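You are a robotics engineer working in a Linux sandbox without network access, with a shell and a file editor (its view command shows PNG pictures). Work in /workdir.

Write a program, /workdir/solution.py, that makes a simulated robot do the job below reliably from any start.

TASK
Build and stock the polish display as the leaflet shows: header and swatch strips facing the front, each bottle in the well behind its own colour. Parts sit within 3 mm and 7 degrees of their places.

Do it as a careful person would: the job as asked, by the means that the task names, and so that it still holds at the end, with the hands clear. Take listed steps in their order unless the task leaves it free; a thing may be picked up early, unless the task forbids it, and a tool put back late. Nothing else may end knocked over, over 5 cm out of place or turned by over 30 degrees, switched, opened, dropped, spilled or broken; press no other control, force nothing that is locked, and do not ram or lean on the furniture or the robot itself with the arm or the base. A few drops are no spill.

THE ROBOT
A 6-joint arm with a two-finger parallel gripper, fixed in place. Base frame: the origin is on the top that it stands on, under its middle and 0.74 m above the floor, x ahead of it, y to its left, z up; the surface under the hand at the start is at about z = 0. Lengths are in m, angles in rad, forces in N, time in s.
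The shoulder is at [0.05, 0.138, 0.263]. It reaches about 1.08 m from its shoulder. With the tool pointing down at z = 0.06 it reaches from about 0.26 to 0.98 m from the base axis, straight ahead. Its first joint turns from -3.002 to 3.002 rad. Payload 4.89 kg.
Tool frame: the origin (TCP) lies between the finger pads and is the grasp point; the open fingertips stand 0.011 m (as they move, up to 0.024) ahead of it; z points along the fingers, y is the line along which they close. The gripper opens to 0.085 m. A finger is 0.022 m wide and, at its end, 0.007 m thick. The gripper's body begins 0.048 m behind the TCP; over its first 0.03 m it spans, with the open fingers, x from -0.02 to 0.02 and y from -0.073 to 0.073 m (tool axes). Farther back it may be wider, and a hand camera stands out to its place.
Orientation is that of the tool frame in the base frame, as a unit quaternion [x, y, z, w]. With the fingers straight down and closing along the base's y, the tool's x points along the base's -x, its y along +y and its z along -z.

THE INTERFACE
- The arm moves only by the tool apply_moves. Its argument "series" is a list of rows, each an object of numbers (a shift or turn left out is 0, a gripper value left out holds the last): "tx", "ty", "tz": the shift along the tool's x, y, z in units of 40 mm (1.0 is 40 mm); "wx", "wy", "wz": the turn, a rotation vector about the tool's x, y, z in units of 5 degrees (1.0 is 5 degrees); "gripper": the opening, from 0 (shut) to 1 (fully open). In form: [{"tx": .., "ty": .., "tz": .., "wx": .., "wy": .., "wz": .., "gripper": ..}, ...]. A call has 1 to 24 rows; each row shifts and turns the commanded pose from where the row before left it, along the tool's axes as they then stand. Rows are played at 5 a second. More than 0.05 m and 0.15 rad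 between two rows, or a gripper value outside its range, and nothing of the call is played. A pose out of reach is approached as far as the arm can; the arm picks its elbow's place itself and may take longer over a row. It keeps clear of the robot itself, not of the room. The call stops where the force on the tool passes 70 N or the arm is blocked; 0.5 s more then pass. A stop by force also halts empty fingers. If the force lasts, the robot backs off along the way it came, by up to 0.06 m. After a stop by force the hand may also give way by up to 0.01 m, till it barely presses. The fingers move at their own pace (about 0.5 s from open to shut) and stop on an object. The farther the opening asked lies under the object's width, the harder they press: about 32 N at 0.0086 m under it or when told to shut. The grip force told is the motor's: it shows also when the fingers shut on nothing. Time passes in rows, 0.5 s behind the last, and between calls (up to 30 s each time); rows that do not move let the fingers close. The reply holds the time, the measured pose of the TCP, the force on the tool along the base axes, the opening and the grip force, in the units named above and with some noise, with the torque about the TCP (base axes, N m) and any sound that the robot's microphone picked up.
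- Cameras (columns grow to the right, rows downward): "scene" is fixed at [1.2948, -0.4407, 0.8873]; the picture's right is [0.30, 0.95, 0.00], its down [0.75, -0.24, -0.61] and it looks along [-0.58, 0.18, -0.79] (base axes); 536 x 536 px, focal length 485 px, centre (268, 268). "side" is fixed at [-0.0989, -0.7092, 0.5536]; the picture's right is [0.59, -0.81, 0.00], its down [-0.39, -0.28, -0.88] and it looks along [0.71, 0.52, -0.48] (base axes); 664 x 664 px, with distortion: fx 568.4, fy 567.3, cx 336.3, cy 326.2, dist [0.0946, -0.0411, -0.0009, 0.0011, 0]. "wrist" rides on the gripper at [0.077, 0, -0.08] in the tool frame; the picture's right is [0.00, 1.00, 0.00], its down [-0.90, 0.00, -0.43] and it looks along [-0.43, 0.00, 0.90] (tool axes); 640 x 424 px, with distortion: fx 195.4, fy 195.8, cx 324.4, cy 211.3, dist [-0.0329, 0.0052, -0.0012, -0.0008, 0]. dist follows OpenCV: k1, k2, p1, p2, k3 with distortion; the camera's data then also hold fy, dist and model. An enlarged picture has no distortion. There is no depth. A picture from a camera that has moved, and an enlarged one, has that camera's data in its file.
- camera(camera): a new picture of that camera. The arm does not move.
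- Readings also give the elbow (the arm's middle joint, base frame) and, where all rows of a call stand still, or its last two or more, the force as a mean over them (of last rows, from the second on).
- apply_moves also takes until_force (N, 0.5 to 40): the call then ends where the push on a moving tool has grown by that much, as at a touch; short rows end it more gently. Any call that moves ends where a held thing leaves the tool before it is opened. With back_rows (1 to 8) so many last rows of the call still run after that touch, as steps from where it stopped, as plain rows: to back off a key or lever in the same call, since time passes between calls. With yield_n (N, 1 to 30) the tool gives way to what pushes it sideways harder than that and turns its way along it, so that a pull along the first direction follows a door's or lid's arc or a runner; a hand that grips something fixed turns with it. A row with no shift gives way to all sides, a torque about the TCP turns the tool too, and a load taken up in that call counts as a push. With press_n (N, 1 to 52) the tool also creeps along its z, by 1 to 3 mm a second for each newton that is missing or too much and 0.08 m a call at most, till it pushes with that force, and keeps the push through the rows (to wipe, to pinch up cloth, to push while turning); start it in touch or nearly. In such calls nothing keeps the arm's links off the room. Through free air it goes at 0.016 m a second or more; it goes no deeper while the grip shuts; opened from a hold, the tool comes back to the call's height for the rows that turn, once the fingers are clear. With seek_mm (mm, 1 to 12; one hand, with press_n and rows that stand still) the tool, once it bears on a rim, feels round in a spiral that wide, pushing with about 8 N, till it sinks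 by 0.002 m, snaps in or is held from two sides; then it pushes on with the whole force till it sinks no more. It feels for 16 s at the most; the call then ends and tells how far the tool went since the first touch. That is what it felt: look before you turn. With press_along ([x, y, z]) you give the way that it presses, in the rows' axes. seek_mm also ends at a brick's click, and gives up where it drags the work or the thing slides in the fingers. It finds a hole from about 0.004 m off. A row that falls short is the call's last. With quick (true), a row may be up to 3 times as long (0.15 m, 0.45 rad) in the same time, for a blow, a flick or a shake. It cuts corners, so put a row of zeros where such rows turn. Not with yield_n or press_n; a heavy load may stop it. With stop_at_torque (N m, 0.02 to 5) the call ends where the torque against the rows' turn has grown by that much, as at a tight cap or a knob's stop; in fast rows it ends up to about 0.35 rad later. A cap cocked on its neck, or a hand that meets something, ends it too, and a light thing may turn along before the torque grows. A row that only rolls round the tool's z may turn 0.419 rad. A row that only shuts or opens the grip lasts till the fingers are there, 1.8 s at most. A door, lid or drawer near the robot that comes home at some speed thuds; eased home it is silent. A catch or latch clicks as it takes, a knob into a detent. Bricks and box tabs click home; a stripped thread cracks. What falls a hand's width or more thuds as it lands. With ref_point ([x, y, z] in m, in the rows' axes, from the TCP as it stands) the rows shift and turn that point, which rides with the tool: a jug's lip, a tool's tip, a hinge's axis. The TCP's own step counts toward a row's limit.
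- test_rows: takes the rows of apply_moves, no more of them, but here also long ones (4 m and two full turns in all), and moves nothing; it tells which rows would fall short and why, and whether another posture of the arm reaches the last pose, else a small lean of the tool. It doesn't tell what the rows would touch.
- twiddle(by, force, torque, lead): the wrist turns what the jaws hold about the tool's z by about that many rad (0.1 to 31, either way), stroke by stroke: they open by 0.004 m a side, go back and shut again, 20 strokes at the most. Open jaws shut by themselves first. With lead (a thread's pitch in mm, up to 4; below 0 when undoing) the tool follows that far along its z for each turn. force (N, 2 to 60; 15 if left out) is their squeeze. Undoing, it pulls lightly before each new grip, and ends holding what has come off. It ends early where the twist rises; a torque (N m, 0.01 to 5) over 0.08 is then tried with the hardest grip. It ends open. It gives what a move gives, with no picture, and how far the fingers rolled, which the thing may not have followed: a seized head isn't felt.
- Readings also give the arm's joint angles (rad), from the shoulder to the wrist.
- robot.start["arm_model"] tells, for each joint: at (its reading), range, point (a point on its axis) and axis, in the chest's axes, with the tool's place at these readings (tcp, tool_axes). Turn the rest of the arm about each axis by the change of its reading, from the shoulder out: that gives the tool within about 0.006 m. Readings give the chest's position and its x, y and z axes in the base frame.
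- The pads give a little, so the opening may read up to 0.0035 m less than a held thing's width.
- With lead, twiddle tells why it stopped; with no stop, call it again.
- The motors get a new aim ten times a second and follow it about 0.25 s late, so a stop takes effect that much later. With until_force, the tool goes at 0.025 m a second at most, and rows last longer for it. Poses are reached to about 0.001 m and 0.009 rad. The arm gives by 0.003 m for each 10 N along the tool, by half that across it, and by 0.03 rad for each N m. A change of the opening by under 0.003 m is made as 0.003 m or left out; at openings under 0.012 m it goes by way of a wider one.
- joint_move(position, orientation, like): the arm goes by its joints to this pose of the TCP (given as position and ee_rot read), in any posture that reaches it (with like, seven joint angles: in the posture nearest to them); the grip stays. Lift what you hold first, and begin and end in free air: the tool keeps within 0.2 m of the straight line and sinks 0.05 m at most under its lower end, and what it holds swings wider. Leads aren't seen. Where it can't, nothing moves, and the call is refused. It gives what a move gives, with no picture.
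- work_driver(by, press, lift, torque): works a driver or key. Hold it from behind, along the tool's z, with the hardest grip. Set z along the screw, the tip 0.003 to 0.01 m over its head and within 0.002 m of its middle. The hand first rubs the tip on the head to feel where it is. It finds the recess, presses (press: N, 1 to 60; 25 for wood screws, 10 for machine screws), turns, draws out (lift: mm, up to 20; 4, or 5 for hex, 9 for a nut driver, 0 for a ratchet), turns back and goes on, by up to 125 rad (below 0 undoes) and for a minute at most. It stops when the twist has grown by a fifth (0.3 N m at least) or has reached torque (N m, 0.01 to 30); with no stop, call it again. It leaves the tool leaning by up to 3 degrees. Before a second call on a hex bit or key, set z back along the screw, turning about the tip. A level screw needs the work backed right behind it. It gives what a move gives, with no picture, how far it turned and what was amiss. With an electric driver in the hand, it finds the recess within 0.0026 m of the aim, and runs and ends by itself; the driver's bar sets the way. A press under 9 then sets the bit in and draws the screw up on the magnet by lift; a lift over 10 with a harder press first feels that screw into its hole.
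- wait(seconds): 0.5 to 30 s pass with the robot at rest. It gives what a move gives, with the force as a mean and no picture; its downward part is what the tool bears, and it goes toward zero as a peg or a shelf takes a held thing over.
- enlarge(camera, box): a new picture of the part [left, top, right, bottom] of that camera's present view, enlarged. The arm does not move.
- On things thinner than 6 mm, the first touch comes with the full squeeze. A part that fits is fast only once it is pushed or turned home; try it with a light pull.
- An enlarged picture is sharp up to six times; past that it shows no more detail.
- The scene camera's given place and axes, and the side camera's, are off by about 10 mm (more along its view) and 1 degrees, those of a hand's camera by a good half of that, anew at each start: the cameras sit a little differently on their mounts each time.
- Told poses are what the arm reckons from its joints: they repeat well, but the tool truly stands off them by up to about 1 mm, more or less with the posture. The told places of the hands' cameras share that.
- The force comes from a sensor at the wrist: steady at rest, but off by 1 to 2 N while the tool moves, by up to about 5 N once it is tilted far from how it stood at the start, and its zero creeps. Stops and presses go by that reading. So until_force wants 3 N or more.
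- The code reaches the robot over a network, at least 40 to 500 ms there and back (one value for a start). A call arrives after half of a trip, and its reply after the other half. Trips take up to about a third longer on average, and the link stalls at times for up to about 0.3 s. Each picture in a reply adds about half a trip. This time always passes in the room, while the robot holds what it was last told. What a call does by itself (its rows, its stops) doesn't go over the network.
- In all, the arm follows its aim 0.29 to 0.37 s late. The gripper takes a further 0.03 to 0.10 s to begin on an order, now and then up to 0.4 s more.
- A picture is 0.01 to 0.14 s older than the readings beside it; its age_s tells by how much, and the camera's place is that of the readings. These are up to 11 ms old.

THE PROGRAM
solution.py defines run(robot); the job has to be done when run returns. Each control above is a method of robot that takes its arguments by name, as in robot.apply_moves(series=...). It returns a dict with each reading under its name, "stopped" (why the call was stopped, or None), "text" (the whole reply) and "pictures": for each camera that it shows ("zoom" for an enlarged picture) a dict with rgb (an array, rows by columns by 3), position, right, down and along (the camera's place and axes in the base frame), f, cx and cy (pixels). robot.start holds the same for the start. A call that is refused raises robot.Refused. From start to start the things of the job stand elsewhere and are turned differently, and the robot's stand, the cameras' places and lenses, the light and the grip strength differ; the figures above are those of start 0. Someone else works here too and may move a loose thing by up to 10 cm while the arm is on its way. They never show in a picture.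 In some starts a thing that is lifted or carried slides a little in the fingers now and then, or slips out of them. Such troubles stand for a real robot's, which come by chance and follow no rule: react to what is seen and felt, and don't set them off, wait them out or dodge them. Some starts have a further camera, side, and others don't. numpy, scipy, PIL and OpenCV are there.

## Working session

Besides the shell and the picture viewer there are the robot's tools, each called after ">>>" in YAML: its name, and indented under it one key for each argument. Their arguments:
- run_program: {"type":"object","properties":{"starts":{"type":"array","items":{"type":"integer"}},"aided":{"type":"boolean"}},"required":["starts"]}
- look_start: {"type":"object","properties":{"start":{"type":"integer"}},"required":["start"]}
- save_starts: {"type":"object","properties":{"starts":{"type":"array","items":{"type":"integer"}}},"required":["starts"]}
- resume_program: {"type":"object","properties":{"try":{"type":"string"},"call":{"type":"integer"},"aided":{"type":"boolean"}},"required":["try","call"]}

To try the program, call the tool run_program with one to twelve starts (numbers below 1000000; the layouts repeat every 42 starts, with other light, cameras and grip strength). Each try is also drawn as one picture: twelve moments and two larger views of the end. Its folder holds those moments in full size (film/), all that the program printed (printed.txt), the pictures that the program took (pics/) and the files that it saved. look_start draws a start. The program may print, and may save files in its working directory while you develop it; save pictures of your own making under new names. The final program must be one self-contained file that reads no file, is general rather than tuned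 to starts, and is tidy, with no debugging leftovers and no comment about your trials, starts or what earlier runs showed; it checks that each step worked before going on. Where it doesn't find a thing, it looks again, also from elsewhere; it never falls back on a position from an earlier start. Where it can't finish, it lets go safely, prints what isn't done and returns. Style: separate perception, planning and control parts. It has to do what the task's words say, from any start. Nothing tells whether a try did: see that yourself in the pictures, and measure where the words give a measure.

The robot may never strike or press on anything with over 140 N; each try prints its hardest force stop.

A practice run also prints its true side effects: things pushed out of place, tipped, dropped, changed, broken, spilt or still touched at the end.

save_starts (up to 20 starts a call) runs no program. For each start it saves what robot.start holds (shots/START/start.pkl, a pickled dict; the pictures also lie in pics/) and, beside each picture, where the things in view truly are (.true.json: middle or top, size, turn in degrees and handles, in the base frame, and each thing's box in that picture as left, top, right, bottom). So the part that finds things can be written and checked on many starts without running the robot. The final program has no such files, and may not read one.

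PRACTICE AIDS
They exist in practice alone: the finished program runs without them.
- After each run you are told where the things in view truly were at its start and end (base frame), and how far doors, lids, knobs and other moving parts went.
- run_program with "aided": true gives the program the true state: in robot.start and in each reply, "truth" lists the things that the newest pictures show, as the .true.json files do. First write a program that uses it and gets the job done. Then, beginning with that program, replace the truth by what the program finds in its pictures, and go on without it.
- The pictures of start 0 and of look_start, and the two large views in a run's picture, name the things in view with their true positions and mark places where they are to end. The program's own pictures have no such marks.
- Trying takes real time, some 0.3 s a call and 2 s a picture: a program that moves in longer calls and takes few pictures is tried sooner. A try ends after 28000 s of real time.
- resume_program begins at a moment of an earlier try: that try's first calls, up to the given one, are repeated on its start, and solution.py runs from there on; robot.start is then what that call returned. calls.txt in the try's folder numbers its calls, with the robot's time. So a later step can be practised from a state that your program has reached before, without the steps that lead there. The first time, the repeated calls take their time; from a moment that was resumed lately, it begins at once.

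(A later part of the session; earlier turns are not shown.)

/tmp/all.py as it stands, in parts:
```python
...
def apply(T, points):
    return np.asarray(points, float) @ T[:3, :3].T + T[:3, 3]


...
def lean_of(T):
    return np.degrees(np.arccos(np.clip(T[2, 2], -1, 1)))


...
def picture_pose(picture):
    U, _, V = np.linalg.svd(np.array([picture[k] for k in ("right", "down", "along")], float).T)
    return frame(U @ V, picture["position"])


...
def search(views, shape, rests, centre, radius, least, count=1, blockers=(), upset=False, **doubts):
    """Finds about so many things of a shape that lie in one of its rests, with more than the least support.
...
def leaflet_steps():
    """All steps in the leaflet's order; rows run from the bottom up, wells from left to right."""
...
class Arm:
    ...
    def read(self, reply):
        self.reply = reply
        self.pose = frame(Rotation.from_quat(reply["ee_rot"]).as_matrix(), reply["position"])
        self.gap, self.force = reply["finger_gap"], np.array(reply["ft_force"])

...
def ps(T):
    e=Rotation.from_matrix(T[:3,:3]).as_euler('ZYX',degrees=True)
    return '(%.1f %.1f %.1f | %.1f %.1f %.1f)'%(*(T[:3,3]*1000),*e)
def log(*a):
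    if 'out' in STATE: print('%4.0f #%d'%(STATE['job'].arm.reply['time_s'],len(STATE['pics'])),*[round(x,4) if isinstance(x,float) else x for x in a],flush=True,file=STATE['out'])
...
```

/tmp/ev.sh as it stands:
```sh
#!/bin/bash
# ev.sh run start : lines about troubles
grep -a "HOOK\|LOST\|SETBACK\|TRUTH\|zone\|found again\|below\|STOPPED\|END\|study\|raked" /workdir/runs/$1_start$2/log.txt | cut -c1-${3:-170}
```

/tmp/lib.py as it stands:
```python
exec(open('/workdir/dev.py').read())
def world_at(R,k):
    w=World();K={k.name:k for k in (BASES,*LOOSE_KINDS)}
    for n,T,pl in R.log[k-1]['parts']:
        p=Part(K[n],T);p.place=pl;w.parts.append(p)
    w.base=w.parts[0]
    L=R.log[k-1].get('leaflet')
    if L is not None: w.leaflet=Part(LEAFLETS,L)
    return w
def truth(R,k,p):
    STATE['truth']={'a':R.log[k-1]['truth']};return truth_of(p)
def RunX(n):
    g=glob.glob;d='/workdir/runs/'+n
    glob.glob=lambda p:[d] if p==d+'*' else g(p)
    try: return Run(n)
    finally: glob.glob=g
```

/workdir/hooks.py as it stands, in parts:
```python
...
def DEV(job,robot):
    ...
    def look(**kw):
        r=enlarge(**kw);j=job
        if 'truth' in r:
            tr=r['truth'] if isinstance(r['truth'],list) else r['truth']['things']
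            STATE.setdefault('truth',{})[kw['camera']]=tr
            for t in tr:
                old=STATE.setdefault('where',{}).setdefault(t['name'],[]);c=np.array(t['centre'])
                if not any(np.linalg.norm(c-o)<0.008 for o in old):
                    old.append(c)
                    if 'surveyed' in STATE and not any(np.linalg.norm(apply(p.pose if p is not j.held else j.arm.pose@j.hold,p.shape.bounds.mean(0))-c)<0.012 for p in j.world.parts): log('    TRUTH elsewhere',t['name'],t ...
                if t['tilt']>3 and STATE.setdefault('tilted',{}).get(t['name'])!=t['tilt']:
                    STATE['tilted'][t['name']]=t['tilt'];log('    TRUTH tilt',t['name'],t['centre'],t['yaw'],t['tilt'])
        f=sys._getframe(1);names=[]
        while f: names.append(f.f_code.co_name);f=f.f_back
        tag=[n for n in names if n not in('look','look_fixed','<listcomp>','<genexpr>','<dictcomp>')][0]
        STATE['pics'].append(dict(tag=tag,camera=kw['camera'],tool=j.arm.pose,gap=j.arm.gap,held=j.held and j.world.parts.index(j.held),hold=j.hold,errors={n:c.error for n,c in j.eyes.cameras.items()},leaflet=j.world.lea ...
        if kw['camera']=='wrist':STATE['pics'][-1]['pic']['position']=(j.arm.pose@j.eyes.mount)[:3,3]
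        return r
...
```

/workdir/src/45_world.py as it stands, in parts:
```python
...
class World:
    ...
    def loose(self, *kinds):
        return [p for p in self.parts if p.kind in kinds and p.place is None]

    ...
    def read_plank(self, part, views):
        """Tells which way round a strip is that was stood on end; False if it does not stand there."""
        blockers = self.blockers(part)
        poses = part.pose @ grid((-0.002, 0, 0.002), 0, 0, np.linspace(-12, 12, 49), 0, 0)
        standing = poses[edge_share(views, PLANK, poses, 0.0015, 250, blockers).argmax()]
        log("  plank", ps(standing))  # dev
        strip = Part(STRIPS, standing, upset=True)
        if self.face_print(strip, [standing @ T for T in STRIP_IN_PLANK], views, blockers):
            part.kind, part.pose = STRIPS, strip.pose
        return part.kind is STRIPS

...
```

>>> run_program:
  starts: [1,4,13,14,17,20,29,33]
  aided: true

```text
start 1: the program ran to its end; ended at 1607 s after 1141 calls; force stops 0; side effects: none; picture: runs/027_start1/film.png
truly, at the start (base frame, m): display base middle [0.573, -0.257, 0.01], turned -1.0 degrees; stepped side middle [0.882, -0.258, 0.061], turned -3.0 degrees; display tier middle [0.941, -0.481, 0.023], turned 12.0 degrees; stepped side middle [0.978, -0.317, 0.061], turned -3.0 degrees; display tier middle [0.924, -0.381, 0.023], turned -3.0 degrees; header panel middle [0.935, -0.209, 0.065], turned -3.0 degrees; red lacquer bottle middle [0.173, -0.24, 0.042], turned 10.0 degrees; pink lacquer bottle middle [0.327, -0.214, 0.042], turned 10.0 degrees; orange lacquer bottle middle [0.287, -0.44, 0.042], turned 10.0 degrees; yellow lacquer bottle middle [0.197, -0.382, 0.042], turned 10.0 degrees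; cream swatch strip middle [0.573, -0.41, 0.017], turned 4.0 degrees; purple lacquer bottle middle [0.363, -0.427, 0.042], turned 10.0 degrees; blue lacquer bottle middle [0.274, -0.369, 0.042], turned 10.0 degrees; teal lacquer bottle middle [0.185, -0.311, 0.042], turned 10.0 degrees; green lacquer bottle middle [0.262, -0.298, 0.042], turned 10.0 degrees; silver swatch strip middle [0.578, -0.478, 0.017], turned 4.0 degrees
truly, at the end (base frame, m): display base middle [0.573, -0.257, 0.01], turned -1.0 degrees; stepped side middle [0.462, -0.228, 0.063], turned 89.0 degrees; display tier middle [0.575, -0.211, 0.097], turned -1.0 degrees; stepped side middle [0.686, -0.231, 0.063], turned 89.0 degrees; display tier middle [0.574, -0.267, 0.062], turned -1.0 degrees; header panel middle [0.576, -0.173, 0.149], turned -1.0 degrees; red lacquer bottle middle [0.5, -0.315, 0.048], turned -131.0 degrees; pink lacquer bottle middle [0.549, -0.315, 0.048], turned -21.0 degrees; orange lacquer bottle middle [0.596, -0.316, 0.048], turned -6.0 degrees; yellow lacquer bottle middle [0.644, -0.318, 0.048], turned 9.0 degrees; cream swatch strip middle [0.572, -0.342, 0.025], turned -1.0 degrees; purple lacquer bottle middle [0.502, -0.259, 0.097], turned -105.0 degrees; blue lacquer bottle middle [0.55, -0.26, 0.097], turned 174.0 degrees; teal lacquer bottle middle [0.598, -0.261, 0.097], turned 5.0 degrees; green lacquer bottle middle [0.647, -0.262, 0.097], turned -6.0 degrees; silver swatch strip middle [0.573, -0.287, 0.074], turned -1.0 degrees
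middle strip: it was moved
bottle 1 of the bottom row: it is not in the fingers
bottle 1 of the bottom row: there is no way to take it
bottle 1 of the bottom row: there is no way to take it
bottle 1 of the bottom row: there is no way to take it
bottle 1 of the bottom row: there is no way to take it
bottle 1 of the middle row: it is not in the fingers
bottle 3 of the middle row: it slid in the fingers
bottle 3 of the top row: it is not in the fingers
The display is built and stocked.

start 4: the program ran to its end; ended at 1460 s after 1015 calls; force stops 0; side effects: none; picture: runs/027_start4/film.png
truly, at the start (base frame, m): display base middle [0.623, -0.196, 0.01], turned -3.0 degrees; stepped side middle [0.915, -0.219, 0.061], turned -3.0 degrees; display tier middle [0.956, -0.424, 0.023], turned -3.0 degrees; stepped side middle [1.012, -0.276, 0.061], turned -3.0 degrees; display tier middle [0.926, -0.331, 0.023], turned -7.0 degrees; header panel middle [0.967, -0.168, 0.065], turned -3.0 degrees; red lacquer bottle middle [0.201, -0.166, 0.042], turned 1.0 degrees; pink lacquer bottle middle [0.368, -0.169, 0.042], turned 59.0 degrees; orange lacquer bottle middle [0.282, -0.381, 0.042], turned 1.0 degrees; yellow lacquer bottle middle [0.203, -0.31, 0.042], turned 1.0 degrees; cream swatch strip middle [0.617, -0.35, 0.017], turned -8.0 degrees; purple lacquer bottle middle [0.36, -0.38, 0.042], turned 1.0 degrees; blue lacquer bottle middle [0.281, -0.309, 0.042], turned 1.0 degrees; teal lacquer bottle middle [0.202, -0.238, 0.042], turned 1.0 degrees; green lacquer bottle middle [0.28, -0.237, 0.042], turned 1.0 degrees; silver swatch strip middle [0.607, -0.417, 0.017], turned -8.0 degrees
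truly, at the end (base frame, m): display base middle [0.623, -0.196, 0.01], turned -3.0 degrees; stepped side middle [0.513, -0.161, 0.063], turned 87.0 degrees; display tier middle [0.626, -0.15, 0.097], turned -3.0 degrees; stepped side middle [0.737, -0.174, 0.063], turned 87.0 degrees; display tier middle [0.624, -0.206, 0.062], turned -3.0 degrees; header panel middle [0.628, -0.112, 0.149], turned -3.0 degrees; red lacquer bottle middle [0.548, -0.251, 0.048], turned -33.0 degrees; pink lacquer bottle middle [0.596, -0.254, 0.048], turned 11.0 degrees; orange lacquer bottle middle [0.644, -0.257, 0.048], turned -62.0 degrees; yellow lacquer bottle middle [0.692, -0.259, 0.048], turned -2.0 degrees; cream swatch strip middle [0.619, -0.281, 0.025], turned -3.0 degrees; purple lacquer bottle middle [0.552, -0.195, 0.097], turned -20.0 degrees; blue lacquer bottle middle [0.6, -0.197, 0.097], turned -18.0 degrees; teal lacquer bottle middle [0.648, -0.201, 0.097], turned -18.0 degrees; green lacquer bottle middle [0.696, -0.204, 0.097], turned 147.0 degrees; silver swatch strip middle [0.623, -0.225, 0.074], turned -3.0 degrees
bottle 3 of the bottom row: it is not in the fingers
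bottle 3 of the bottom row: there is no way to take it
bottle 3 of the bottom row: there is no way to take it
bottle 3 of the bottom row: there is no way to take it
bottle 3 of the bottom row: there is no way to take it
bottle 1 of the middle row: it is not in the fingers
bottle 4 of the top row: it is not in the fingers
bottle 4 of the top row: there is no way to take it
bottle 4 of the top row: there is no way to take it
bottle 4 of the top row: there is no way to take it
bottle 4 of the top row: there is no way to take it
header: it is not in the fingers
The display is built and stocked.

start 13: the program ran to its end; ended at 1485 s after 1064 calls; force stops 0; side effects: none; picture: runs/027_start13/film.png
truly, at the start (base frame, m): display base middle [0.639, -0.217, 0.01], turned 6.0 degrees; stepped side middle [0.9, -0.209, 0.061], turned 2.0 degrees; display tier middle [0.956, -0.41, 0.023], turned 2.0 degrees; stepped side middle [1.002, -0.259, 0.061], turned 2.0 degrees; display tier middle [0.923, -0.343, 0.023], turned 2.0 degrees; header panel middle [0.949, -0.155, 0.065], turned 2.0 degrees; red lacquer bottle middle [0.254, -0.163, 0.042], turned 0.0 degrees; pink lacquer bottle middle [0.41, -0.162, 0.042], turned 0.0 degrees; orange lacquer bottle middle [0.334, -0.378, 0.042], turned 0.0 degrees; yellow lacquer bottle middle [0.255, -0.307, 0.042], turned 0.0 degrees; cream swatch strip middle [0.64, -0.359, 0.017], turned 0.0 degrees; purple lacquer bottle middle [0.412, -0.378, 0.042], turned 0.0 degrees; blue lacquer bottle middle [0.333, -0.306, 0.042], turned 0.0 degrees; teal lacquer bottle middle [0.255, -0.235, 0.042], turned 0.0 degrees; green lacquer bottle middle [0.333, -0.234, 0.042], turned 0.0 degrees; silver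 swatch strip middle [0.64, -0.427, 0.017], turned 0.0 degrees
truly, at the end (base frame, m): display base middle [0.639, -0.217, 0.01], turned 6.0 degrees; stepped side middle [0.524, -0.201, 0.063], turned 96.0 degrees; display tier middle [0.634, -0.17, 0.097], turned 6.0 degrees; stepped side middle [0.747, -0.177, 0.063], turned 96.0 degrees; display tier middle [0.641, -0.227, 0.062], turned 6.0 degrees; header panel middle [0.949, -0.155, 0.065], turned 2.0 degrees; red lacquer bottle middle [0.574, -0.283, 0.048], turned -25.0 degrees; pink lacquer bottle middle [0.622, -0.279, 0.048], turned -38.0 degrees; orange lacquer bottle middle [0.67, -0.273, 0.048], turned 86.0 degrees; yellow lacquer bottle middle [0.717, -0.267, 0.048], turned -9.0 degrees; cream swatch strip middle [0.648, -0.301, 0.025], turned 6.0 degrees; purple lacquer bottle middle [0.594, -0.217, 0.083], turned -72.0 degrees; blue lacquer bottle middle [0.539, -0.246, 0.083], turned 2.0 degrees; teal lacquer bottle middle [0.664, -0.217, 0.097], turned -9.0 degrees; green lacquer bottle middle [0.712, -0.213, 0.097], turned -23.0 degrees; silver swatch strip middle [0.643, -0.247, 0.074], turned 6.0 degrees
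bottle 3 of the bottom row: it is not in the fingers
bottle 2 of the middle row: it is not in the fingers
bottle 2 of the middle row: there is no way to take it
bottle 2 of the middle row: there is no way to take it
bottle 2 of the middle row: there is no way to take it
bottle 2 of the middle row: there is no way to take it
bottle 3 of the top row: it is not in the fingers
bottle 3 of the top row: there is no way to take it
bottle 3 of the top row: there is no way to take it
bottle 3 of the top row: there is no way to take it
bottle 3 of the top row: there is no way to take it
bottle 2 of the middle row: there is no way to take it
bottle 2 of the middle row: there is no way to take it
bottle 2 of the middle row: there is no way to take it
bottle 2 of the middle row: there is no way to take it
bottle 3 of the top row: there is no way to take it
bottle 3 of the top row: there is no way to take it
bottle 3 of the top row: there is no way to take it
bottle 3 of the top row: there is no way to take it
Stopped: strict
Not done: bottle 2 of the middle row

start 14: the program ran to its end; ended at 2826 s after 1628 calls; force stops 0; side effects: none; picture: runs/027_start14/film.png
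truly, at the start (base frame, m): display base middle [0.664, -0.213, 0.01], turned -6.0 degrees; stepped side middle [0.931, -0.22, 0.061], turned 6.0 degrees; display tier middle [1.002, -0.417, 0.023], turned 6.0 degrees; stepped side middle [1.036, -0.262, 0.061], turned 6.0 degrees; display tier middle [0.993, -0.334, 0.023], turned 6.0 degrees; header panel middle [0.976, -0.162, 0.065], turned 6.0 degrees; red lacquer bottle middle [0.294, -0.183, 0.042], turned -5.0 degrees; pink lacquer bottle middle [0.45, -0.195, 0.042], turned -5.0 degrees; orange lacquer bottle middle [0.355, -0.404, 0.042], turned -5.0 degrees; yellow lacquer bottle middle [0.283, -0.326, 0.042], turned -5.0 degrees; cream swatch strip middle [0.684, -0.361, 0.017], turned -1.0 degrees; purple lacquer bottle middle [0.432, -0.41, 0.042], turned -5.0 degrees; blue lacquer bottle middle [0.36, -0.332, 0.042], turned -5.0 degrees; teal lacquer bottle middle [0.288, -0.254, 0.042], turned -5.0 degrees; green lacquer bottle middle [0.366, -0.26, 0.042], turned -5.0 degrees; silver swatch strip middle [0.683, -0.429, 0.017], turned -1.0 degrees
truly, at the end (base frame, m): display base middle [0.664, -0.213, 0.01], turned -6.0 degrees; stepped side middle [0.556, -0.174, 0.063], turned 84.0 degrees; display tier middle [0.67, -0.167, 0.097], turned -6.0 degrees; stepped side middle [0.779, -0.196, 0.063], turned 84.0 degrees; display tier middle [0.664, -0.222, 0.062], turned -6.0 degrees; header panel middle [0.976, -0.162, 0.065], turned 6.0 degrees; red lacquer bottle middle [0.586, -0.264, 0.048], turned -42.0 degrees; pink lacquer bottle middle [0.633, -0.268, 0.048], turned 124.0 degrees; orange lacquer bottle middle [0.656, -0.287, 0.043], turned 15.0 degrees; yellow lacquer bottle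 middle [0.73, -0.279, 0.048], turned -26.0 degrees; cream swatch strip middle [0.655, -0.298, 0.025], turned -6.0 degrees; purple lacquer bottle middle [0.594, -0.208, 0.097], turned -41.0 degrees; blue lacquer bottle middle [0.511, -0.271, 0.014], turned -1.0 degrees; teal lacquer bottle middle [0.69, -0.217, 0.097], turned -39.0 degrees; green lacquer bottle middle [0.737, -0.222, 0.097], turned 139.0 degrees; silver swatch strip middle [0.663, -0.24, 0.074], turned -6.0 degrees
bottle 3 of the bottom row: it is not in the fingers
bottle 3 of the bottom row: there is no way to take it
bottle 2 of the middle row: it is not in the fingers
bottle 2 of the middle row: there is no way to take it
bottle 2 of the middle row: there is no way to take it
bottle 2 of the middle row: there is no way to take it
bottle 2 of the middle row: there is no way to take it
bottle 1 of the top row: it is not in the fingers
bottle 1 of the top row: there is no way to take it
bottle 1 of the top row: there is no way to take it
bottle 1 of the top row: there is no way to take it
bottle 1 of the top row: there is no way to take it
bottle 4 of the top row: there is no way to take it
bottle 4 of the top row: there is no way to take it
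bottle 4 of the top row: there is no way to take it
bottle 4 of the top row: there is no way to take it
bottle 2 of the middle row: there is no way to take it
bottle 2 of the middle row: there is no way to take it
bottle 2 of the middle row: there is no way to take it
bottle 2 of the middle row: there is no way to take it
bottle 4 of the top row: there is no way to take it
bottle 4 of the top row: there is no way to take it
bottle 4 of the top row: there is no way to take it
bottle 4 of the top row: there is no way to take it
Stopped: strict
Not done: bottle 3 of the bottom row

start 17: the program ran to its end; ended at 1810 s after 1399 calls; force stops 0; side effects: none; picture: runs/027_start17/film.png
truly, at the start (base frame, m): display base middle [0.502, 0.149, 0.01], turned 47.0 degrees; stepped side middle [0.732, 0.371, 0.061], turned 45.0 degrees; display tier middle [0.91, 0.262, 0.023], turned 45.0 degrees; stepped side middle [0.84, 0.404, 0.061], turned 45.0 degrees; display tier middle [0.852, 0.321, 0.023], turned 45.0 degrees; header panel middle [0.73, 0.444, 0.065], turned 45.0 degrees; red lacquer bottle middle [0.219, -0.119, 0.042], turned 43.0 degrees; pink lacquer bottle middle [0.333, -0.013, 0.042], turned 43.0 degrees; orange lacquer bottle middle [0.424, -0.224, 0.042], turned 43.0 degrees; yellow lacquer bottle middle [0.317, -0.224, 0.042], turned 43.0 degrees; cream swatch strip middle [0.645, 0.079, 0.017], turned 46.0 degrees; purple lacquer bottle middle [0.481, -0.171, 0.042], turned 43.0 degrees; blue lacquer bottle middle [0.375, -0.171, 0.042], turned 43.0 degrees; teal lacquer bottle middle [0.268, -0.172, 0.042], turned 43.0 degrees; green lacquer bottle middle [0.325, -0.118, 0.042], turned 43.0 degrees; silver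 swatch strip middle [0.694, 0.032, 0.017], turned 46.0 degrees
truly, at the end (base frame, m): display base middle [0.502, 0.149, 0.01], turned 47.0 degrees; stepped side middle [0.405, 0.087, 0.063], turned 137.0 degrees; display tier middle [0.468, 0.181, 0.097], turned 47.0 degrees; stepped side middle [0.558, 0.25, 0.063], turned 137.0 degrees; display tier middle [0.51, 0.143, 0.062], turned 47.0 degrees; header panel middle [0.73, 0.444, 0.065], turned 45.0 degrees; red lacquer bottle middle [0.496, 0.056, 0.048], turned 46.0 degrees; pink lacquer bottle middle [0.524, 0.084, 0.05], turned -140.0 degrees; orange lacquer bottle middle [0.563, 0.129, 0.049], turned 44.0 degrees; yellow lacquer bottle middle [0.595, 0.162, 0.048], turned 60.0 degrees; cream swatch strip middle [0.565, 0.091, 0.025], turned 47.0 degrees; purple lacquer bottle middle [0.455, 0.094, 0.097], turned 47.0 degrees; blue lacquer bottle middle [0.489, 0.131, 0.097], turned 45.0 degrees; teal lacquer bottle middle [0.521, 0.166, 0.097], turned -120.0 degrees; green lacquer bottle middle [0.559, 0.093, 0.045], turned -142.0 degrees; silver swatch strip middle [0.524, 0.129, 0.074], turned 47.0 degrees
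bottle 2 of the bottom row: it is not in the fingers
bottle 4 of the middle row: it is not in the fingers
bottle 3 of the top row: it is not in the fingers
Stopped: strict
Not done: bottle 4 of the middle row

start 20: the program ran to its end; ended at 1589 s after 1017 calls; force stops 0; side effects: none; picture: runs/027_start20/film.png
truly, at the start (base frame, m): display base middle [0.58, -0.228, 0.01], turned 0.0 degrees; stepped side middle [0.871, -0.204, 0.061], turned -1.0 degrees; display tier middle [0.918, -0.408, 0.023], turned -1.0 degrees; stepped side middle [0.97, -0.258, 0.061], turned -1.0 degrees; display tier middle [0.867, -0.321, 0.023], turned 177.0 degrees; header panel middle [0.922, -0.152, 0.065], turned -1.0 degrees; red lacquer bottle middle [0.211, -0.166, 0.042], turned -1.0 degrees; pink lacquer bottle middle [0.367, -0.168, 0.042], turned -1.0 degrees; orange lacquer bottle middle [0.286, -0.383, 0.042], turned -1.0 degrees; yellow lacquer bottle middle [0.209, -0.31, 0.042], turned -1.0 degrees; cream swatch strip middle [0.59, -0.359, 0.017], turned 0.0 degrees; purple lacquer bottle middle [0.364, -0.384, 0.042], turned -1.0 degrees; blue lacquer bottle middle [0.287, -0.311, 0.042], turned -1.0 degrees; teal lacquer bottle middle [0.21, -0.238, 0.042], turned -1.0 degrees; green lacquer bottle middle [0.288, -0.239, 0.042], turned -1.0 degrees; silver swatch strip middle [0.59, -0.427, 0.017], turned 0.0 degrees
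truly, at the end (base frame, m): display base middle [0.579, -0.229, 0.01], turned 1.0 degrees; stepped side middle [0.467, -0.204, 0.063], turned 91.0 degrees; display tier middle [0.58, -0.184, 0.097], turned 1.0 degrees; stepped side middle [0.691, -0.2, 0.063], turned 91.0 degrees; display tier middle [0.58, -0.24, 0.062], turned 1.0 degrees; header panel middle [0.922, -0.152, 0.065], turned -1.0 degrees; red lacquer bottle middle [0.509, -0.29, 0.048], turned -31.0 degrees; pink lacquer bottle middle [0.557, -0.29, 0.048], turned -45.0 degrees; orange lacquer bottle middle [0.605, -0.289, 0.048], turned -15.0 degrees; yellow lacquer bottle middle [0.351, -0.282, 0.018], turned -153.0 degrees; cream swatch strip middle [0.581, -0.314, 0.025], turned 1.0 degrees; purple lacquer bottle middle [0.508, -0.234, 0.097], turned -28.0 degrees; blue lacquer bottle middle [0.555, -0.233, 0.097], turned -50.0 degrees; teal lacquer bottle middle [0.605, -0.233, 0.097], turned -15.0 degrees; green lacquer bottle middle [0.652, -0.232, 0.097], turned 154.0 degrees; silver swatch strip middle [0.581, -0.259, 0.074], turned 1.0 degrees
middle tier: it is not in the fingers
bottle 4 of the bottom row: it is not in the fingers
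bottle 4 of the bottom row: there is no way to take it
bottle 4 of the bottom row: there is no way to take it
bottle 4 of the bottom row: there is no way to take it
bottle 4 of the bottom row: there is no way to take it
bottle 2 of the middle row: it is not in the fingers
bottle 2 of the middle row: there is no way to take it
bottle 2 of the middle row: there is no way to take it
bottle 2 of the middle row: there is no way to take it
bottle 2 of the middle row: there is no way to take it
bottle 3 of the top row: it is not in the fingers
bottle 4 of the bottom row: there is no way to take it
bottle 4 of the bottom row: there is no way to take it
bottle 4 of the bottom row: there is no way to take it
bottle 4 of the bottom row: there is no way to take it
Stopped: strict
Not done: bottle 4 of the bottom row

start 29: the program ran to its end; ended at 2463 s after 2110 calls; force stops 0; side effects: none; picture: runs/027_start29/film.png
truly, at the start (base frame, m): display base middle [0.636, -0.198, 0.01], turned -175.0 degrees; stepped side middle [0.921, -0.206, 0.061], turned -5.0 degrees; display tier middle [0.983, -0.426, 0.023], turned 174.0 degrees; stepped side middle [1.015, -0.268, 0.061], turned -5.0 degrees; display tier middle [0.98, -0.323, 0.023], turned 175.0 degrees; header panel middle [0.975, -0.158, 0.065], turned -5.0 degrees; red lacquer bottle middle [0.234, -0.182, 0.042], turned 0.0 degrees; pink lacquer bottle middle [0.39, -0.182, 0.042], turned 0.0 degrees; orange lacquer bottle middle [0.311, -0.398, 0.042], turned 0.0 degrees; yellow lacquer bottle middle [0.233, -0.326, 0.042], turned 0.0 degrees; cream swatch strip middle [0.633, -0.353, 0.017], turned 1.0 degrees; purple lacquer bottle middle [0.389, -0.398, 0.042], turned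 0.0 degrees; blue lacquer bottle middle [0.311, -0.326, 0.042], turned 0.0 degrees; teal lacquer bottle middle [0.234, -0.254, 0.042], turned 0.0 degrees; green lacquer bottle middle [0.312, -0.254, 0.042], turned 0.0 degrees; silver swatch strip middle [0.635, -0.421, 0.017], turned 1.0 degrees
truly, at the end (base frame, m): display base middle [0.636, -0.198, 0.01], turned -175.0 degrees; stepped side middle [0.751, -0.215, 0.063], turned -85.0 degrees; display tier middle [0.641, -0.244, 0.097], turned -175.0 degrees; stepped side middle [0.528, -0.236, 0.063], turned -85.0 degrees; display tier middle [0.636, -0.188, 0.062], turned -174.0 degrees; header panel middle [0.975, -0.158, 0.065], turned -5.0 degrees; red lacquer bottle middle [0.703, -0.132, 0.048], turned 155.0 degrees; pink lacquer bottle middle [0.656, -0.136, 0.048], turned 142.0 degrees; orange lacquer bottle middle [0.607, -0.141, 0.048], turned -99.0 degrees; yellow lacquer bottle middle [0.56, -0.145, 0.048], turned 170.0 degrees; cream swatch strip middle [0.629, -0.113, 0.025], turned -175.0 degrees; purple lacquer bottle middle [0.618, -0.253, 0.132], turned 120.0 degrees; blue lacquer bottle middle [0.312, -0.326, 0.042], turned 0.0 degrees; teal lacquer bottle middle [0.614, -0.197, 0.097], turned 160.0 degrees; green lacquer bottle middle [0.565, -0.201, 0.097], turned 158.0 degrees; silver swatch strip middle [0.635, -0.169, 0.074], turned -174.0 degrees
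bottle 3 of the bottom row: it is not in the fingers
bottle 1 of the middle row: it is not in the fingers
bottle 2 of the middle row: there is no way to take it
bottle 2 of the middle row: there is no way to take it
bottle 2 of the middle row: there is no way to take it
bottle 2 of the middle row: there is no way to take it
bottle 2 of the top row: there is no way to take it
bottle 2 of the top row: there is no way to take it
bottle 2 of the top row: there is no way to take it
bottle 2 of the top row: there is no way to take it
bottle 3 of the top row: it does not go in
bottle 3 of the top row: it does not go in
bottle 3 of the top row: it does not go in
bottle 3 of the top row: it does not go in
bottle 4 of the top row: it is not in the fingers
bottle 4 of the top row: there is no way to take it
bottle 4 of the top row: there is no way to take it
bottle 4 of the top row: there is no way to take it
bottle 4 of the top row: there is no way to take it
bottle 2 of the middle row: there is no way to take it
bottle 2 of the middle row: there is no way to take it
bottle 2 of the middle row: there is no way to take it
bottle 2 of the middle row: there is no way to take it
bottle 2 of the top row: there is no way to take it
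bottle 2 of the top row: there is no way to take it
bottle 2 of the top row: there is no way to take it
bottle 2 of the top row: there is no way to take it
bottle 3 of the top row: it does not go in
bottle 3 of the top row: it does not go in
bottle 3 of the top row: it does not go in
bottle 3 of the top row: it does not go in
bottle 4 of the top row: there is no way to take it
bottle 4 of the top row: there is no way to take it
bottle 4 of the top row: there is no way to take it
bottle 4 of the top row: there is no way to take it
Stopped: strict
Not done: bottle 1 of the middle row

start 33: the program ran to its end; ended at 1881 s after 1356 calls; force stops 0; side effects: none; picture: runs/027_start33/film.png
truly, at the start (base frame, m): display base middle [0.691, -0.271, 0.01], turned -180.0 degrees; stepped side middle [0.929, -0.268, 0.061], turned -2.0 degrees; display tier middle [0.97, -0.473, 0.023], turned -2.0 degrees; stepped side middle [1.026, -0.325, 0.061], turned -2.0 degrees; display tier middle [0.974, -0.39, 0.023], turned -2.0 degrees; header panel middle [0.981, -0.217, 0.065], turned -2.0 degrees; red lacquer bottle middle [0.224, -0.225, 0.042], turned 2.0 degrees; pink lacquer bottle middle [0.391, -0.228, 0.042], turned 162.0 degrees; orange lacquer bottle middle [0.308, -0.439, 0.042], turned 2.0 degrees; yellow lacquer bottle middle [0.228, -0.369, 0.042], turned 2.0 degrees; cream swatch strip middle [0.64, -0.408, 0.017], turned 1.0 degrees; purple lacquer bottle middle [0.386, -0.437, 0.042], turned 2.0 degrees; blue lacquer bottle middle [0.306, -0.367, 0.042], turned 2.0 degrees; teal lacquer bottle middle [0.226, -0.297, 0.042], turned 2.0 degrees; green lacquer bottle middle [0.304, -0.295, 0.042], turned 2.0 degrees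; silver swatch strip middle [0.642, -0.476, 0.017], turned 1.0 degrees
truly, at the end (base frame, m): display base middle [0.691, -0.271, 0.01], turned -180.0 degrees; stepped side middle [0.803, -0.299, 0.063], turned -90.0 degrees; display tier middle [0.691, -0.317, 0.097], turned -180.0 degrees; stepped side middle [0.579, -0.299, 0.063], turned -90.0 degrees; display tier middle [0.691, -0.261, 0.062], turned -180.0 degrees; header panel middle [0.98, -0.228, 0.064], turned -2.0 degrees; red lacquer bottle middle [0.763, -0.211, 0.048], turned 159.0 degrees; pink lacquer bottle middle [0.714, -0.211, 0.048], turned -49.0 degrees; orange lacquer bottle middle [0.671, -0.21, 0.049], turned 168.0 degrees; yellow lacquer bottle middle [0.641, -0.219, 0.043], turned -163.0 degrees; cream swatch strip middle [0.69, -0.186, 0.025], turned -180.0 degrees; purple lacquer bottle middle [0.801, -0.252, 0.083], turned 119.0 degrees; blue lacquer bottle middle [0.715, -0.268, 0.097], turned 166.0 degrees; teal lacquer bottle middle [0.668, -0.268, 0.097], turned 167.0 degrees; green lacquer bottle middle [0.619, -0.269, 0.097], turned 166.0 degrees; silver swatch strip middle [0.691, -0.242, 0.074], turned -180.0 degrees
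bottle 4 of the bottom row: it is not in the fingers
bottle 1 of the middle row: it is not in the fingers
bottle 1 of the middle row: it was moved
bottle 1 of the middle row: the fingers met something beside it
bottle 1 of the middle row: there is no way to take it
bottle 1 of the middle row: there is no way to take it
bottle 1 of the middle row: there is no way to take it
bottle 2 of the top row: it is not in the fingers
bottle 2 of the top row: there is no way to take it
bottle 2 of the top row: there is no way to take it
bottle 2 of the top row: there is no way to take it
bottle 2 of the top row: there is no way to take it
bottle 1 of the middle row: there is no way to take it
bottle 1 of the middle row: there is no way to take it
bottle 1 of the middle row: there is no way to take it
bottle 1 of the middle row: there is no way to take it
bottle 2 of the top row: there is no way to take it
bottle 2 of the top row: there is no way to take it
bottle 2 of the top row: there is no way to take it
bottle 2 of the top row: there is no way to take it
Stopped: strict
Not done: bottle 4 of the bottom row
```

```bash
cd /workdir; for s in 1 4 13 14 17 20 29 33; do echo == $s; grep -a "HOOK drop\|LOST at\|TRUTH\|found again\|pick bottle.*| [-0-9.]* [-0-9.]* [-0-9.]*) grasp" runs/027_start$s/log.txt | awk '/pick bottle/{ split($0,a,"[|)]"); split(a[2],b," "); if (b[2]*b[2]+b[3]*b[3]<100) next } /found again/{k=substr($6,2,3) substr($7,1,3); if(k==last) next; last=k} {print}' | sed 's/bottle \([0-9]\) of the \([a-z]\)[a-z]* row/b\1\2/; s/lacquer bottle//; s/\[-*[0-9]\.[0-9]* *-[0-9]\.[0-9]* *-[0-9]\.[0-9]* *\] \[.*//' | grep -v "LOST at\|TRUTH elsewhere" | cut -c1-125; done
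```

```text
== 1
 318 #77     TRUTH tilt silver swatch strip [0.578, -0.479, 0.016] 4.0 30
 380 #96   found again strip (574.8 -439.8 4.4 | 4.1 -0.1 28.9) 0.6 
 495 #122   found again strip (577.1 -473.7 4.4 | 4.0 -0.1 29.1) 0.6 
 518 #123     TRUTH tilt silver swatch strip [0.579, -0.493, 0.041] 4.0 29
 604 #152 HOOK drop b1b 0.5494 8 17
 619 #152     TRUTH tilt red  [0.307, -0.324, 0.018] 31.0 90
 643 #158   found again bottle (287.0 -291.1 18.0 | 38.2 88.6 96.9) 0.63 
 672 #164   found again bottle (286.6 -291.3 18.0 | -147.6 84.8 -89.3) 0.63 
 702 #170   found again bottle (287.1 -291.0 17.7 | 30.9 85.0 89.6) 0.62 
 731 #176   found again bottle (286.8 -291.1 17.7 | -145.9 86.8 -87.5) 0.61 
 881 #216 HOOK drop b1m 0.6413 6 11
 896 #216     TRUTH tilt purple  [0.347, -0.439, 0.018] -46.0 90
 995 #238   found again bottle (373.7 -412.2 15.0 | -141.9 87.4 -6.6) 0.55 
 995 #238 pick b1m (373.7 -412.2 15.0 | -141.9 87.4 -6.6) grasp (-15.3 4.1 74.0 | -15.0 -40.0 180.0) 90.0
1342 #320 HOOK drop b3t 0.2331 7 33
1386 #326   found again bottle (357.7 -354.7 3.6 | 68.0 0.1 -0.1) 0.59 
1507 #356   found again bottle (287.2 -290.7 18.2 | -157.7 88.4 -97.6) 0.62 
1507 #356 pick b1b (287.2 -290.7 18.2 | -157.7 88.4 -97.6) grasp (-16.9 -4.5 73.2 | 15.0 -45.0 180.0) 90.0
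== 4
 512 #142 HOOK drop b3b 0.6555 11 19
 528 #142     TRUTH tilt orange  [0.418, -0.305, 0.02] 0.0 81
 586 #154   found again bottle (455.6 -308.0 13.5 | -147.4 78.8 37.2) 0.64 
 667 #172   found again bottle (456.0 -307.3 13.9 | 151.3 83.8 -25.7) 0.41 
 723 #188 HOOK drop b1m 0.1712 1 12
1046 #278 HOOK drop b4t 0.3764 6 19
1061 #278     TRUTH tilt orange  [0.424, -0.312, 0.019] -2.0 82
1088 #284   found again bottle (461.0 -303.2 13.5 | -154.6 82.4 12.5) 0.67 
1099 #288   found again bottle (367.2 -250.0 17.5 | -174.5 86.3 -87.0) 0.61 
1218 #312   found again bottle (461.2 -303.6 13.2 | 163.1 80.9 -29.3) 0.63 
1218 #312 pick b3b (461.2 -303.6 13.2 | 163.1 80.9 -29.3) grasp (-12.3 7.1 74.5 | -30.0 -35.0 180.0) 90.0
1240 #313     TRUTH tilt orange  [0.425, -0.311, 0.048] -16.0 84
1303 #330   found again bottle (367.4 -250.1 17.6 | 2.2 87.1 89.7) 0.62 
1303 #330 pick b4t (367.4 -250.1 17.6 | 2.2 87.1 89.7) grasp (-16.9 4.5 73.2 | -15.0 -45.0 180.0) 90.0
1416 #352   found again header (965.9 -166.0 3.8 | -2.6 -0.1 0.3) 0.52 None None
== 13
 477 #142 HOOK drop b3b 0.6455 10 18
 493 #142     TRUTH tilt orange  [0.485, -0.387, 0.017] 147.0 85
 543 #154   found again bottle (511.4 -360.3 13.2 | -127.8 84.8 5.9) 0.61 
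 543 #154 pick b3b (511.4 -360.3 13.2 | -127.8 84.8 5.9) grasp (-13.7 3.7 74.5 | -15.0 -35.0 180.0) 90.0
 704 #198 HOOK drop b2m 0.7655 12 17
 718 #198     TRUTH tilt purple  [0.591, -0.218, 0.085] -68.0 76
 718 #198     TRUTH tilt blue  [0.539, -0.246, 0.083] 2.0 90
 718 #198     TRUTH tilt silver swatch strip [0.643, -0.247, 0.074] 6.0 8
 758 #210   found again bottle (541.4 -285.1 82.4 | -179.6 89.1 87.9) 0.56 
 788 #216   found again bottle (540.9 -285.0 82.4 | -177.6 85.4 90.3) 0.53 
 882 #236     TRUTH tilt purple  [0.591, -0.218, 0.085] -68.0 77
1021 #280 HOOK drop b3t 0.9158 15 18
1036 #280     TRUTH tilt purple  [0.594, -0.217, 0.083] -72.0 87
1068 #288   found again bottle (704.5 -89.3 11.8 | 170.9 88.5 8.0) 0.55 
1207 #314   found again bottle (704.7 -88.6 12.4 | -124.5 87.1 71.6) 0.57 
1276 #332   found again bottle (541.5 -285.2 82.2 | 144.0 89.6 51.5) 0.53 
1306 #338   found again bottle (540.5 -285.1 81.7 | 9.1 83.8 -82.4) 0.54 
1336 #344   found again bottle (541.3 -285.2 82.3 | -179.7 85.2 88.0) 0.54 
1394 #356   found again bottle (704.7 -88.4 13.4 | -100.6 88.7 95.5) 0.54 
1449 #368   found again bottle (593.3 -54.0 11.6 | 25.8 87.3 43.8) 0.36 
1479 #374   found again bottle (552.8 -224.1 35.7 | 52.7 86.2 37.6) 0.7 
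== 14
 587 #142 HOOK drop b3b 0.89 14 17
 604 #142     TRUTH tilt orange  [0.656, -0.288, 0.043] 16.0 75
 604 #142     TRUTH tilt cream swatch strip [0.655, -0.298, 0.025] -6.0 8
 902 #204   found again bottle (631.9 -233.5 80.4 | 19.3 87.7 -66.0) 0.38 
1311 #282 HOOK drop b2m 0.7801 21 29
1330 #282     TRUTH tilt blue  [0.516, -0.272, 0.014] 4.0 90
1330 #282     TRUTH tilt silver swatch strip [0.662, -0.24, 0.074] -6.0 8
1367 #290   found again bottle (514.7 -233.4 14.6 | 123.5 89.2 -150.3) 0.58 
1681 #354 HOOK drop b1t 0.5969 15 27
1730 #360   found again bottle (325.0 -260.8 17.4 | 66.0 89.3 33.0) 0.62 
1741 #364   found again bottle (435.9 -218.2 17.5 | 58.6 87.1 37.8) 0.55 
1773 #370   found again bottle (325.0 -260.6 17.4 | 98.6 88.8 65.6) 0.59 
1836 #382   found again bottle (324.9 -260.6 17.4 | 86.4 89.2 53.5) 0.61 
1966 #412   found again bottle (436.0 -218.2 18.0 | -35.4 86.6 -55.8) 0.56 
2044 #428   found again bottle (512.5 -233.2 14.3 | 177.7 85.0 -91.9) 0.59 
2370 #478   found again bottle (513.2 -233.1 13.9 | -170.5 89.5 -79.3) 0.63 
2635 #532   found again bottle (325.0 -260.8 17.5 | 115.3 86.5 82.4) 0.6 
2635 #532 pick b1t (325.0 -260.8 17.5 | 115.3 86.5 82.4) grasp (-17.4 0.0 73.2 | 0.0 -45.0 180.0) 90.0
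2722 #550   found again bottle (436.0 -218.4 18.1 | 12.9 88.3 -7.8) 0.56 
== 17
 417 #129 HOOK drop b2b 0.7589 10 15
 430 #129     TRUTH tilt cream swatch strip [0.565, 0.091, 0.025] 47.0 8
 459 #137   found again bottle (551.3 103.2 20.2 | 79.7 -0.5 -0.2) 0.59 
 689 #213 HOOK drop b4m 0.8371 27 34
 706 #213     TRUTH tilt pink  [0.524, 0.085, 0.05] -140.0 14
 706 #213     TRUTH tilt orange  [0.563, 0.129, 0.049] 44.0 4
 706 #213     TRUTH tilt green  [0.559, 0.093, 0.045] -142.0 78
1013 #279 HOOK drop b3t 0.781 24 33
1030 #279     TRUTH tilt pink  [0.524, 0.084, 0.05] -140.0 15
1030 #279     TRUTH tilt silver swatch strip [0.524, 0.129, 0.074] 47.0 8
== 20
 691 #168 HOOK drop b4b 0.3907 7 19
 706 #168     TRUTH tilt yellow  [0.354, -0.288, 0.018] 115.0 90
 731 #174   found again bottle (318.8 -304.4 18.2 | -58.8 86.4 -83.7) 0.61 
 881 #208 HOOK drop b2m 0.3534 10 32
 895 #208     TRUTH tilt blue  [0.313, -0.244, 0.018] -12.0 90
 923 #214   found again bottle (305.1 -282.2 17.9 | -3.7 86.5 -81.8) 0.56 
1020 #232   found again bottle (304.6 -282.2 17.8 | -6.8 84.3 -84.5) 0.56 
1231 #284 HOOK drop b3t 0.3815 11 31
1271 #290   found again bottle (365.4 -302.4 18.2 | -11.7 87.6 80.1) 0.63 
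1282 #294   found again bottle (317.0 -300.5 18.3 | 118.5 85.4 91.5) 0.6 
1282 #294 pick b3t (365.4 -302.4 18.2 | -11.7 87.6 80.1) grasp (-16.9 4.5 73.2 | -15.0 -45.0 180.0) 90.0
1539 #348   found again bottle (305.0 -282.3 18.3 | -12.4 84.7 -90.1) 0.58 
1539 #348 pick b2m (305.0 -282.3 18.3 | -12.4 84.7 -90.1) grasp (-16.9 -4.5 73.2 | 15.0 -45.0 180.0) 90.0
== 29
 504 #141 HOOK drop b3b 0.7329 24 34
 541 #147   found again bottle (542.8 -195.9 67.6 | -33.1 0.2 -0.0) 0.6 
 638 #175 HOOK drop b1m 0.7197 21 31
 882 #217   found again bottle (311.3 -325.9 2.5 | -0.7 0.1 -0.2) 0.58 
1073 #271   found again bottle (311.5 -181.9 2.4 | -1.1 0.0 -0.1) 0.59 
1444 #389 HOOK drop b4t 0.6962 6 11
1579 #411   found again bottle (417.5 -254.9 17.0 | -91.4 85.1 88.9) 0.52 
1888 #466   found again bottle (310.9 -326.1 2.5 | -1.7 0.3 -0.2) 0.6 
1952 #484   found again bottle (311.1 -326.1 2.5 | -1.2 0.3 -0.2) 0.58 
1977 #490   found again bottle (311.4 -181.9 2.4 | -1.1 0.1 -0.1) 0.57 
2387 #618   found again bottle (417.7 -254.7 16.5 | 95.0 84.8 -85.0) 0.51 
== 33
 574 #153 HOOK drop b4b 0.9244 29 33
 594 #153     TRUTH tilt orange  [0.671, -0.211, 0.05] 167.0 9
 594 #153     TRUTH tilt yellow  [0.641, -0.219, 0.043] -164.0 54
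 834 #195 HOOK drop b1m 0.8876 25 30
 851 #195     TRUTH tilt yellow  [0.641, -0.219, 0.043] -164.0 55
 851 #195     TRUTH tilt purple  [0.8, -0.252, 0.083] 119.0 89
 886 #203   found again bottle (766.3 -269.6 81.6 | -35.2 85.4 -62.5) 0.53 
 886 #203 pick b1m (766.3 -269.6 81.6 | -35.2 85.4 -62.5) grasp (-16.9 4.5 73.2 | -15.0 -45.0 180.0) -90.0
 916 #210   found again bottle (766.9 -270.5 82.0 | -47.7 82.9 -75.6) 0.58 
 916 #210 pick b1m (766.9 -270.5 82.0 | -47.7 82.9 -75.6) grasp (-16.9 4.5 73.2 | -15.0 -45.0 180.0) -90.0
 931 #211     TRUTH tilt header panel [0.98, -0.228, 0.064] -2.0 12
1116 #261     TRUTH tilt orange  [0.671, -0.211, 0.049] 168.0 8
1169 #281 HOOK drop b2t 0.5311 13 26
1203 #287   found again bottle (467.5 -213.8 14.5 | -0.3 87.0 -94.0) 0.57 
1304 #307   found again bottle (466.6 -213.9 14.5 | 0.2 84.9 -92.7) 0.59 
1687 #395   found again bottle (766.9 -270.3 82.6 | -42.7 86.2 -70.6) 0.57 
1713 #401   found again bottle (767.0 -270.3 82.0 | -37.8 86.2 -65.8) 0.57 
1765 #413   found again bottle (766.9 -270.3 82.4 | 85.4 87.0 57.4) 0.63 
1794 #419   found again bottle (467.2 -213.7 14.6 | -49.8 89.6 -143.2) 0.57 
1820 #425   found again bottle (466.9 -214.0 14.6 | -33.3 89.4 -126.6) 0.59 
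1848 #431   found again bottle (467.1 -213.9 14.1 | 12.3 88.5 -81.0) 0.57 
```

```bash
cd /workdir; cat > /tmp/cases.py <<'E'
exec(open('/tmp/lib.py').read())
import re
def cases(runs):
    out=[]
    for d in runs:
        R=RunX(d);last=None;seen=set()
        for l in open(R.dir+'/log.txt',errors='ignore'):
            m=re.search(r'found again \w+ \(([-\d.]+) ([-\d.]+) ([-\d.]+)',l)
            if m: last=np.array([float(x) for x in m.groups()])/1000
            m=re.search(r'#(\d+) SETBACK (.*) there is no way',l)
            if m and m[2] not in seen and int(m[1])<len(R.log):
                seen.add(m[2]);k=int(m[1])+1;w=world_at(R,k);st=[s for s in leaflet_steps() if s.name==m[2]][0]
                w1=world_at(R,min(k+8,len(R.log)));L=w.loose(st.kind)
                nxt=R.log[k-1]
                # the part is the one that the next pictures are aimed at
                c=picture_pose(nxt['pic']);
                lying=[p for p in L if lean_of(p.pose)>20]
                if not lying: print(d,m[2],'standing');continue
                p=min(lying,key=lambda p:np.linalg.norm(np.cross(p.middle-c[:3,3],c[:3,2])))
                homes=[x[1] for x in R.all['surveyed'] if x[0]=='tier']
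                out.append((d,k,m[2],[(q.kind.name,q.pose,q.place) for q in w.parts],w.leaflet and w.leaflet.pose,w.parts.index(p),homes,R.log[k-2]['tool']))
    return out
C=cases(['027_start%d'%s for s in (1,4,13,14,17,20,29,33)]+['026_start%d'%s for s in (4,17,29)])
pickle.dump(C,open('/tmp/cases.pkl','wb'))
for c in C:
    T=c[3][c[5]][1];b=c[3][0][1];print(c[:3],ps(T),'axis',T[:3,2].round(2),'in base',apply(inv(b),T[:3,3])*1000)
E
python /tmp/cases.py; /tmp/ev.sh 027 29 140 | sed -n '/drop bottle 1 of the middle/,$p' | grep -v study | head -24
```

```text
027_start29 bottle 2 of the middle row standing
027_start29 bottle 2 of the top row standing
('027_start1', 159, 'bottle 1 of the bottom row') (287.0 -291.1 18.0 | 38.22 88.60 96.92) axis [ 0.52 -0.85 -0.  ] in base [-285.82  -39.11   17.64]
('027_start4', 155, 'bottle 3 of the bottom row') (455.6 -308.0 13.5 | -147.43 78.76 37.17) axis [-0.98  0.09  0.16] in base [-161.3  -122.24   13.42]
('027_start4', 289, 'bottle 4 of the top row') (367.2 -250.0 17.5 | -174.51 86.35 -86.97) axis [ 0.04 -1.    0.  ] in base [-252.9   -69.37   17.36]
('027_start13', 211, 'bottle 2 of the middle row') (541.4 -285.1 82.4 | -179.58 89.10 87.93) axis [-0.04  1.    0.  ] in base [-104.64  -57.31   82.82]
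('027_start13', 289, 'bottle 3 of the top row') (540.7 -285.1 81.6 | 34.55 88.22 -57.38) axis [-0.03  1.    0.02] in base [-105.84  -57.21   81.93]
('027_start14', 205, 'bottle 3 of the bottom row') (631.9 -233.5 80.4 | 19.35 87.73 -66.00) axis [0.08 1.   0.02] in base [-30.54 -25.72  79.1 ]
('027_start14', 291, 'bottle 2 of the middle row') (514.7 -233.4 14.6 | 123.55 89.24 -150.32) axis [ 0.07 -1.   -0.01] in base [-147.46  -37.19   13.52]
('027_start14', 365, 'bottle 1 of the top row') (512.0 -233.0 14.2 | -175.86 84.52 -91.73) axis [ 0.1  -0.99 -0.  ] in base [-150.24  -37.79   13.23]
('027_start14', 407, 'bottle 4 of the top row') (324.9 -260.6 17.4 | 86.39 89.22 53.47) axis [0.84 0.54 0.01] in base [-332.77  -84.63   16.62]
('027_start20', 175, 'bottle 4 of the bottom row') (318.8 -304.4 18.2 | -58.77 86.41 -83.73) axis [0.91 0.42 0.01] in base [-262.11  -70.79   17.02]
('027_start20', 215, 'bottle 2 of the middle row') (319.1 -306.4 16.8 | -19.90 87.74 -45.74) axis [0.9  0.44 0.03] in base [-261.65  -71.97   15.6 ]
('027_start29', 412, 'bottle 4 of the top row') (417.5 -254.9 17.0 | -91.37 85.15 88.87) axis [-1.  0.  0.] in base [222.97  38.24  16.56]
('027_start33', 218, 'bottle 1 of the middle row') (766.9 -270.4 82.0 | -37.04 85.49 -65.05) axis [0.88 0.47 0.03] in base [-76.05   0.46  81.15]
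('027_start33', 290, 'bottle 2 of the top row') (467.5 -213.8 14.5 | -0.30 87.02 -93.95) axis [-0.06  1.   -0.  ] in base [223.53 -56.6   13.81]
('026_start4', 59, 'right side') (699.6 -223.4 24.2 | -154.66 -0.13 -90.44) axis [ 0.43 -0.9  -0.01] in base [ 77.92 -24.62  24.08]
('026_start17', 52, 'right side') (569.9 283.8 4.4 | 138.33 -0.25 90.01) axis [ 0.66  0.75 -0.  ] in base [143.99  42.7    3.89]
('026_start29', 39, 'left side') (808.3 -241.6 20.9 | -136.85 -2.02 -79.27) axis [ 0.68 -0.71  0.19] in base [-167.76   59.49   21.98]
 638 #175 HOOK drop bottle 1 of the middle row 0.7197 21 31
 646 #175   LOST at (661.6 -219.7 151.5 | -106.7 -0.4 0.0) 0.0 None
 648 #175 SETBACK bottle 1 of the middle row it is not in the fingers (663.2 -215.1 275.2 | -106.6 -10.1 179.9) 0.032
 654 #175     TRUTH elsewhere purple lacquer bottle [0.617, -0.253, 0.132] 120.0 0
 657 #177 zone [ 0.66 -0.22  0.19] ['bottle'] [('bottle', 0.63), ('bottle', 0.62), ('bottle', 0.54), ('bottle', 0.51), ('bottle', 0.42), ('b
 674 #179 zone [ 0.66 -0.22  0.19] ['bottle'] [('bottle', 0.54), ('bottle', 0.54), ('bottle', 0.51), ('bottle', 0.49), ('bottle', 0.47), ('b
 709 #189 zone [ 0.65 -0.33 -0.  ] ['bottle'] [('bottle', 0.63), ('bottle', 0.59), ('bottle', 0.54), ('bottle', 0.52), ('bottle', 0.48), ('b
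 738 #195 zone [ 0.97 -0.27 -0.  ] ['bottle'] [('bottle', 0.48), ('bottle', 0.47), ('bottle', 0.42), ('bottle', 0.37)]
 770 #201 zone [ 0.32 -0.33 -0.  ] ['bottle'] [('bottle', 0.59), ('bottle', 0.59), ('bottle', 0.57), ('bottle', 0.54), ('bottle', 0.53), ('b
 792 #203 zone [ 0.62 -0.05 -0.  ] ['bottle'] [('bottle', 0.5), ('bottle', 0.49), ('bottle', 0.48), ('bottle', 0.42), ('bottle', 0.42), ('bo
 824 #209 zone [ 0.95  0.03 -0.  ] ['bottle'] []
 846 #211 zone [ 0.29 -0.03 -0.  ] ['bottle'] [('bottle', 0.63), ('bottle', 0.6), ('bottle', 0.55), ('bottle', 0.51), ('bottle', 0.39)]
 846 #211 SETBACK bottle 2 of the middle row there is no way to take it (372.6 -151.9 329.3 | -160.2 -1.5 179.9) 0.032
 873 #213 zone [ 0.31 -0.33  0.04] ['bottle'] [('bottle', 0.62), ('bottle', 0.6), ('bottle', 0.59), ('bottle', 0.56), ('bottle', 0.55), ('bo
 882 #217   found again bottle (311.3 -325.9 2.5 | -0.7 0.1 -0.2) 0.58 [-1.48 -1.14 -0.62] [-1.52 -1.2  -0.67]
 882 #217 SETBACK bottle 2 of the middle row there is no way to take it (376.8 -165.7 163.8 | -179.9 -7.1 179.9) 0.032
 896 #219 zone [ 0.31 -0.33  0.04] ['bottle'] [('bottle', 0.6), ('bottle', 0.6), ('bottle', 0.59), ('bottle', 0.58), ('bottle', 0.57), ('bot
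 905 #223   found again bottle (311.6 -325.9 2.5 | -1.4 -0.1 -0.1) 0.57 [-1.46 -1.13 -0.63] [-1.52 -1.2  -0.67]
 905 #223 SETBACK bottle 2 of the middle row there is no way to take it (377.7 -165.4 164.0 | 180.0 -7.2 180.0) 0.032
 918 #225 zone [ 0.31 -0.33  0.04] ['bottle'] [('bottle', 0.63), ('bottle', 0.6), ('bottle', 0.6), ('bottle', 0.57), ('bottle', 0.56), ('bot
 927 #229   found again bottle (311.4 -325.9 2.6 | -0.6 0.1 -0.2) 0.58 [-1.47 -1.14 -0.64] [-1.52 -1.2  -0.67]
 927 #229 SETBACK bottle 2 of the middle row there is no way to take it (377.1 -165.3 164.3 | -179.9 -6.8 179.8) 0.032
1052 #265 SETBACK bottle 2 of the top row there is no way to take it (713.2 -253.0 219.8 | 95.3 -24.7 179.8) 0.0324
1064 #267 zone [ 0.31 -0.18  0.04] ['bottle'] [('bottle', 0.56), ('bottle', 0.54), ('bottle', 0.54), ('bottle', 0.51)]
```

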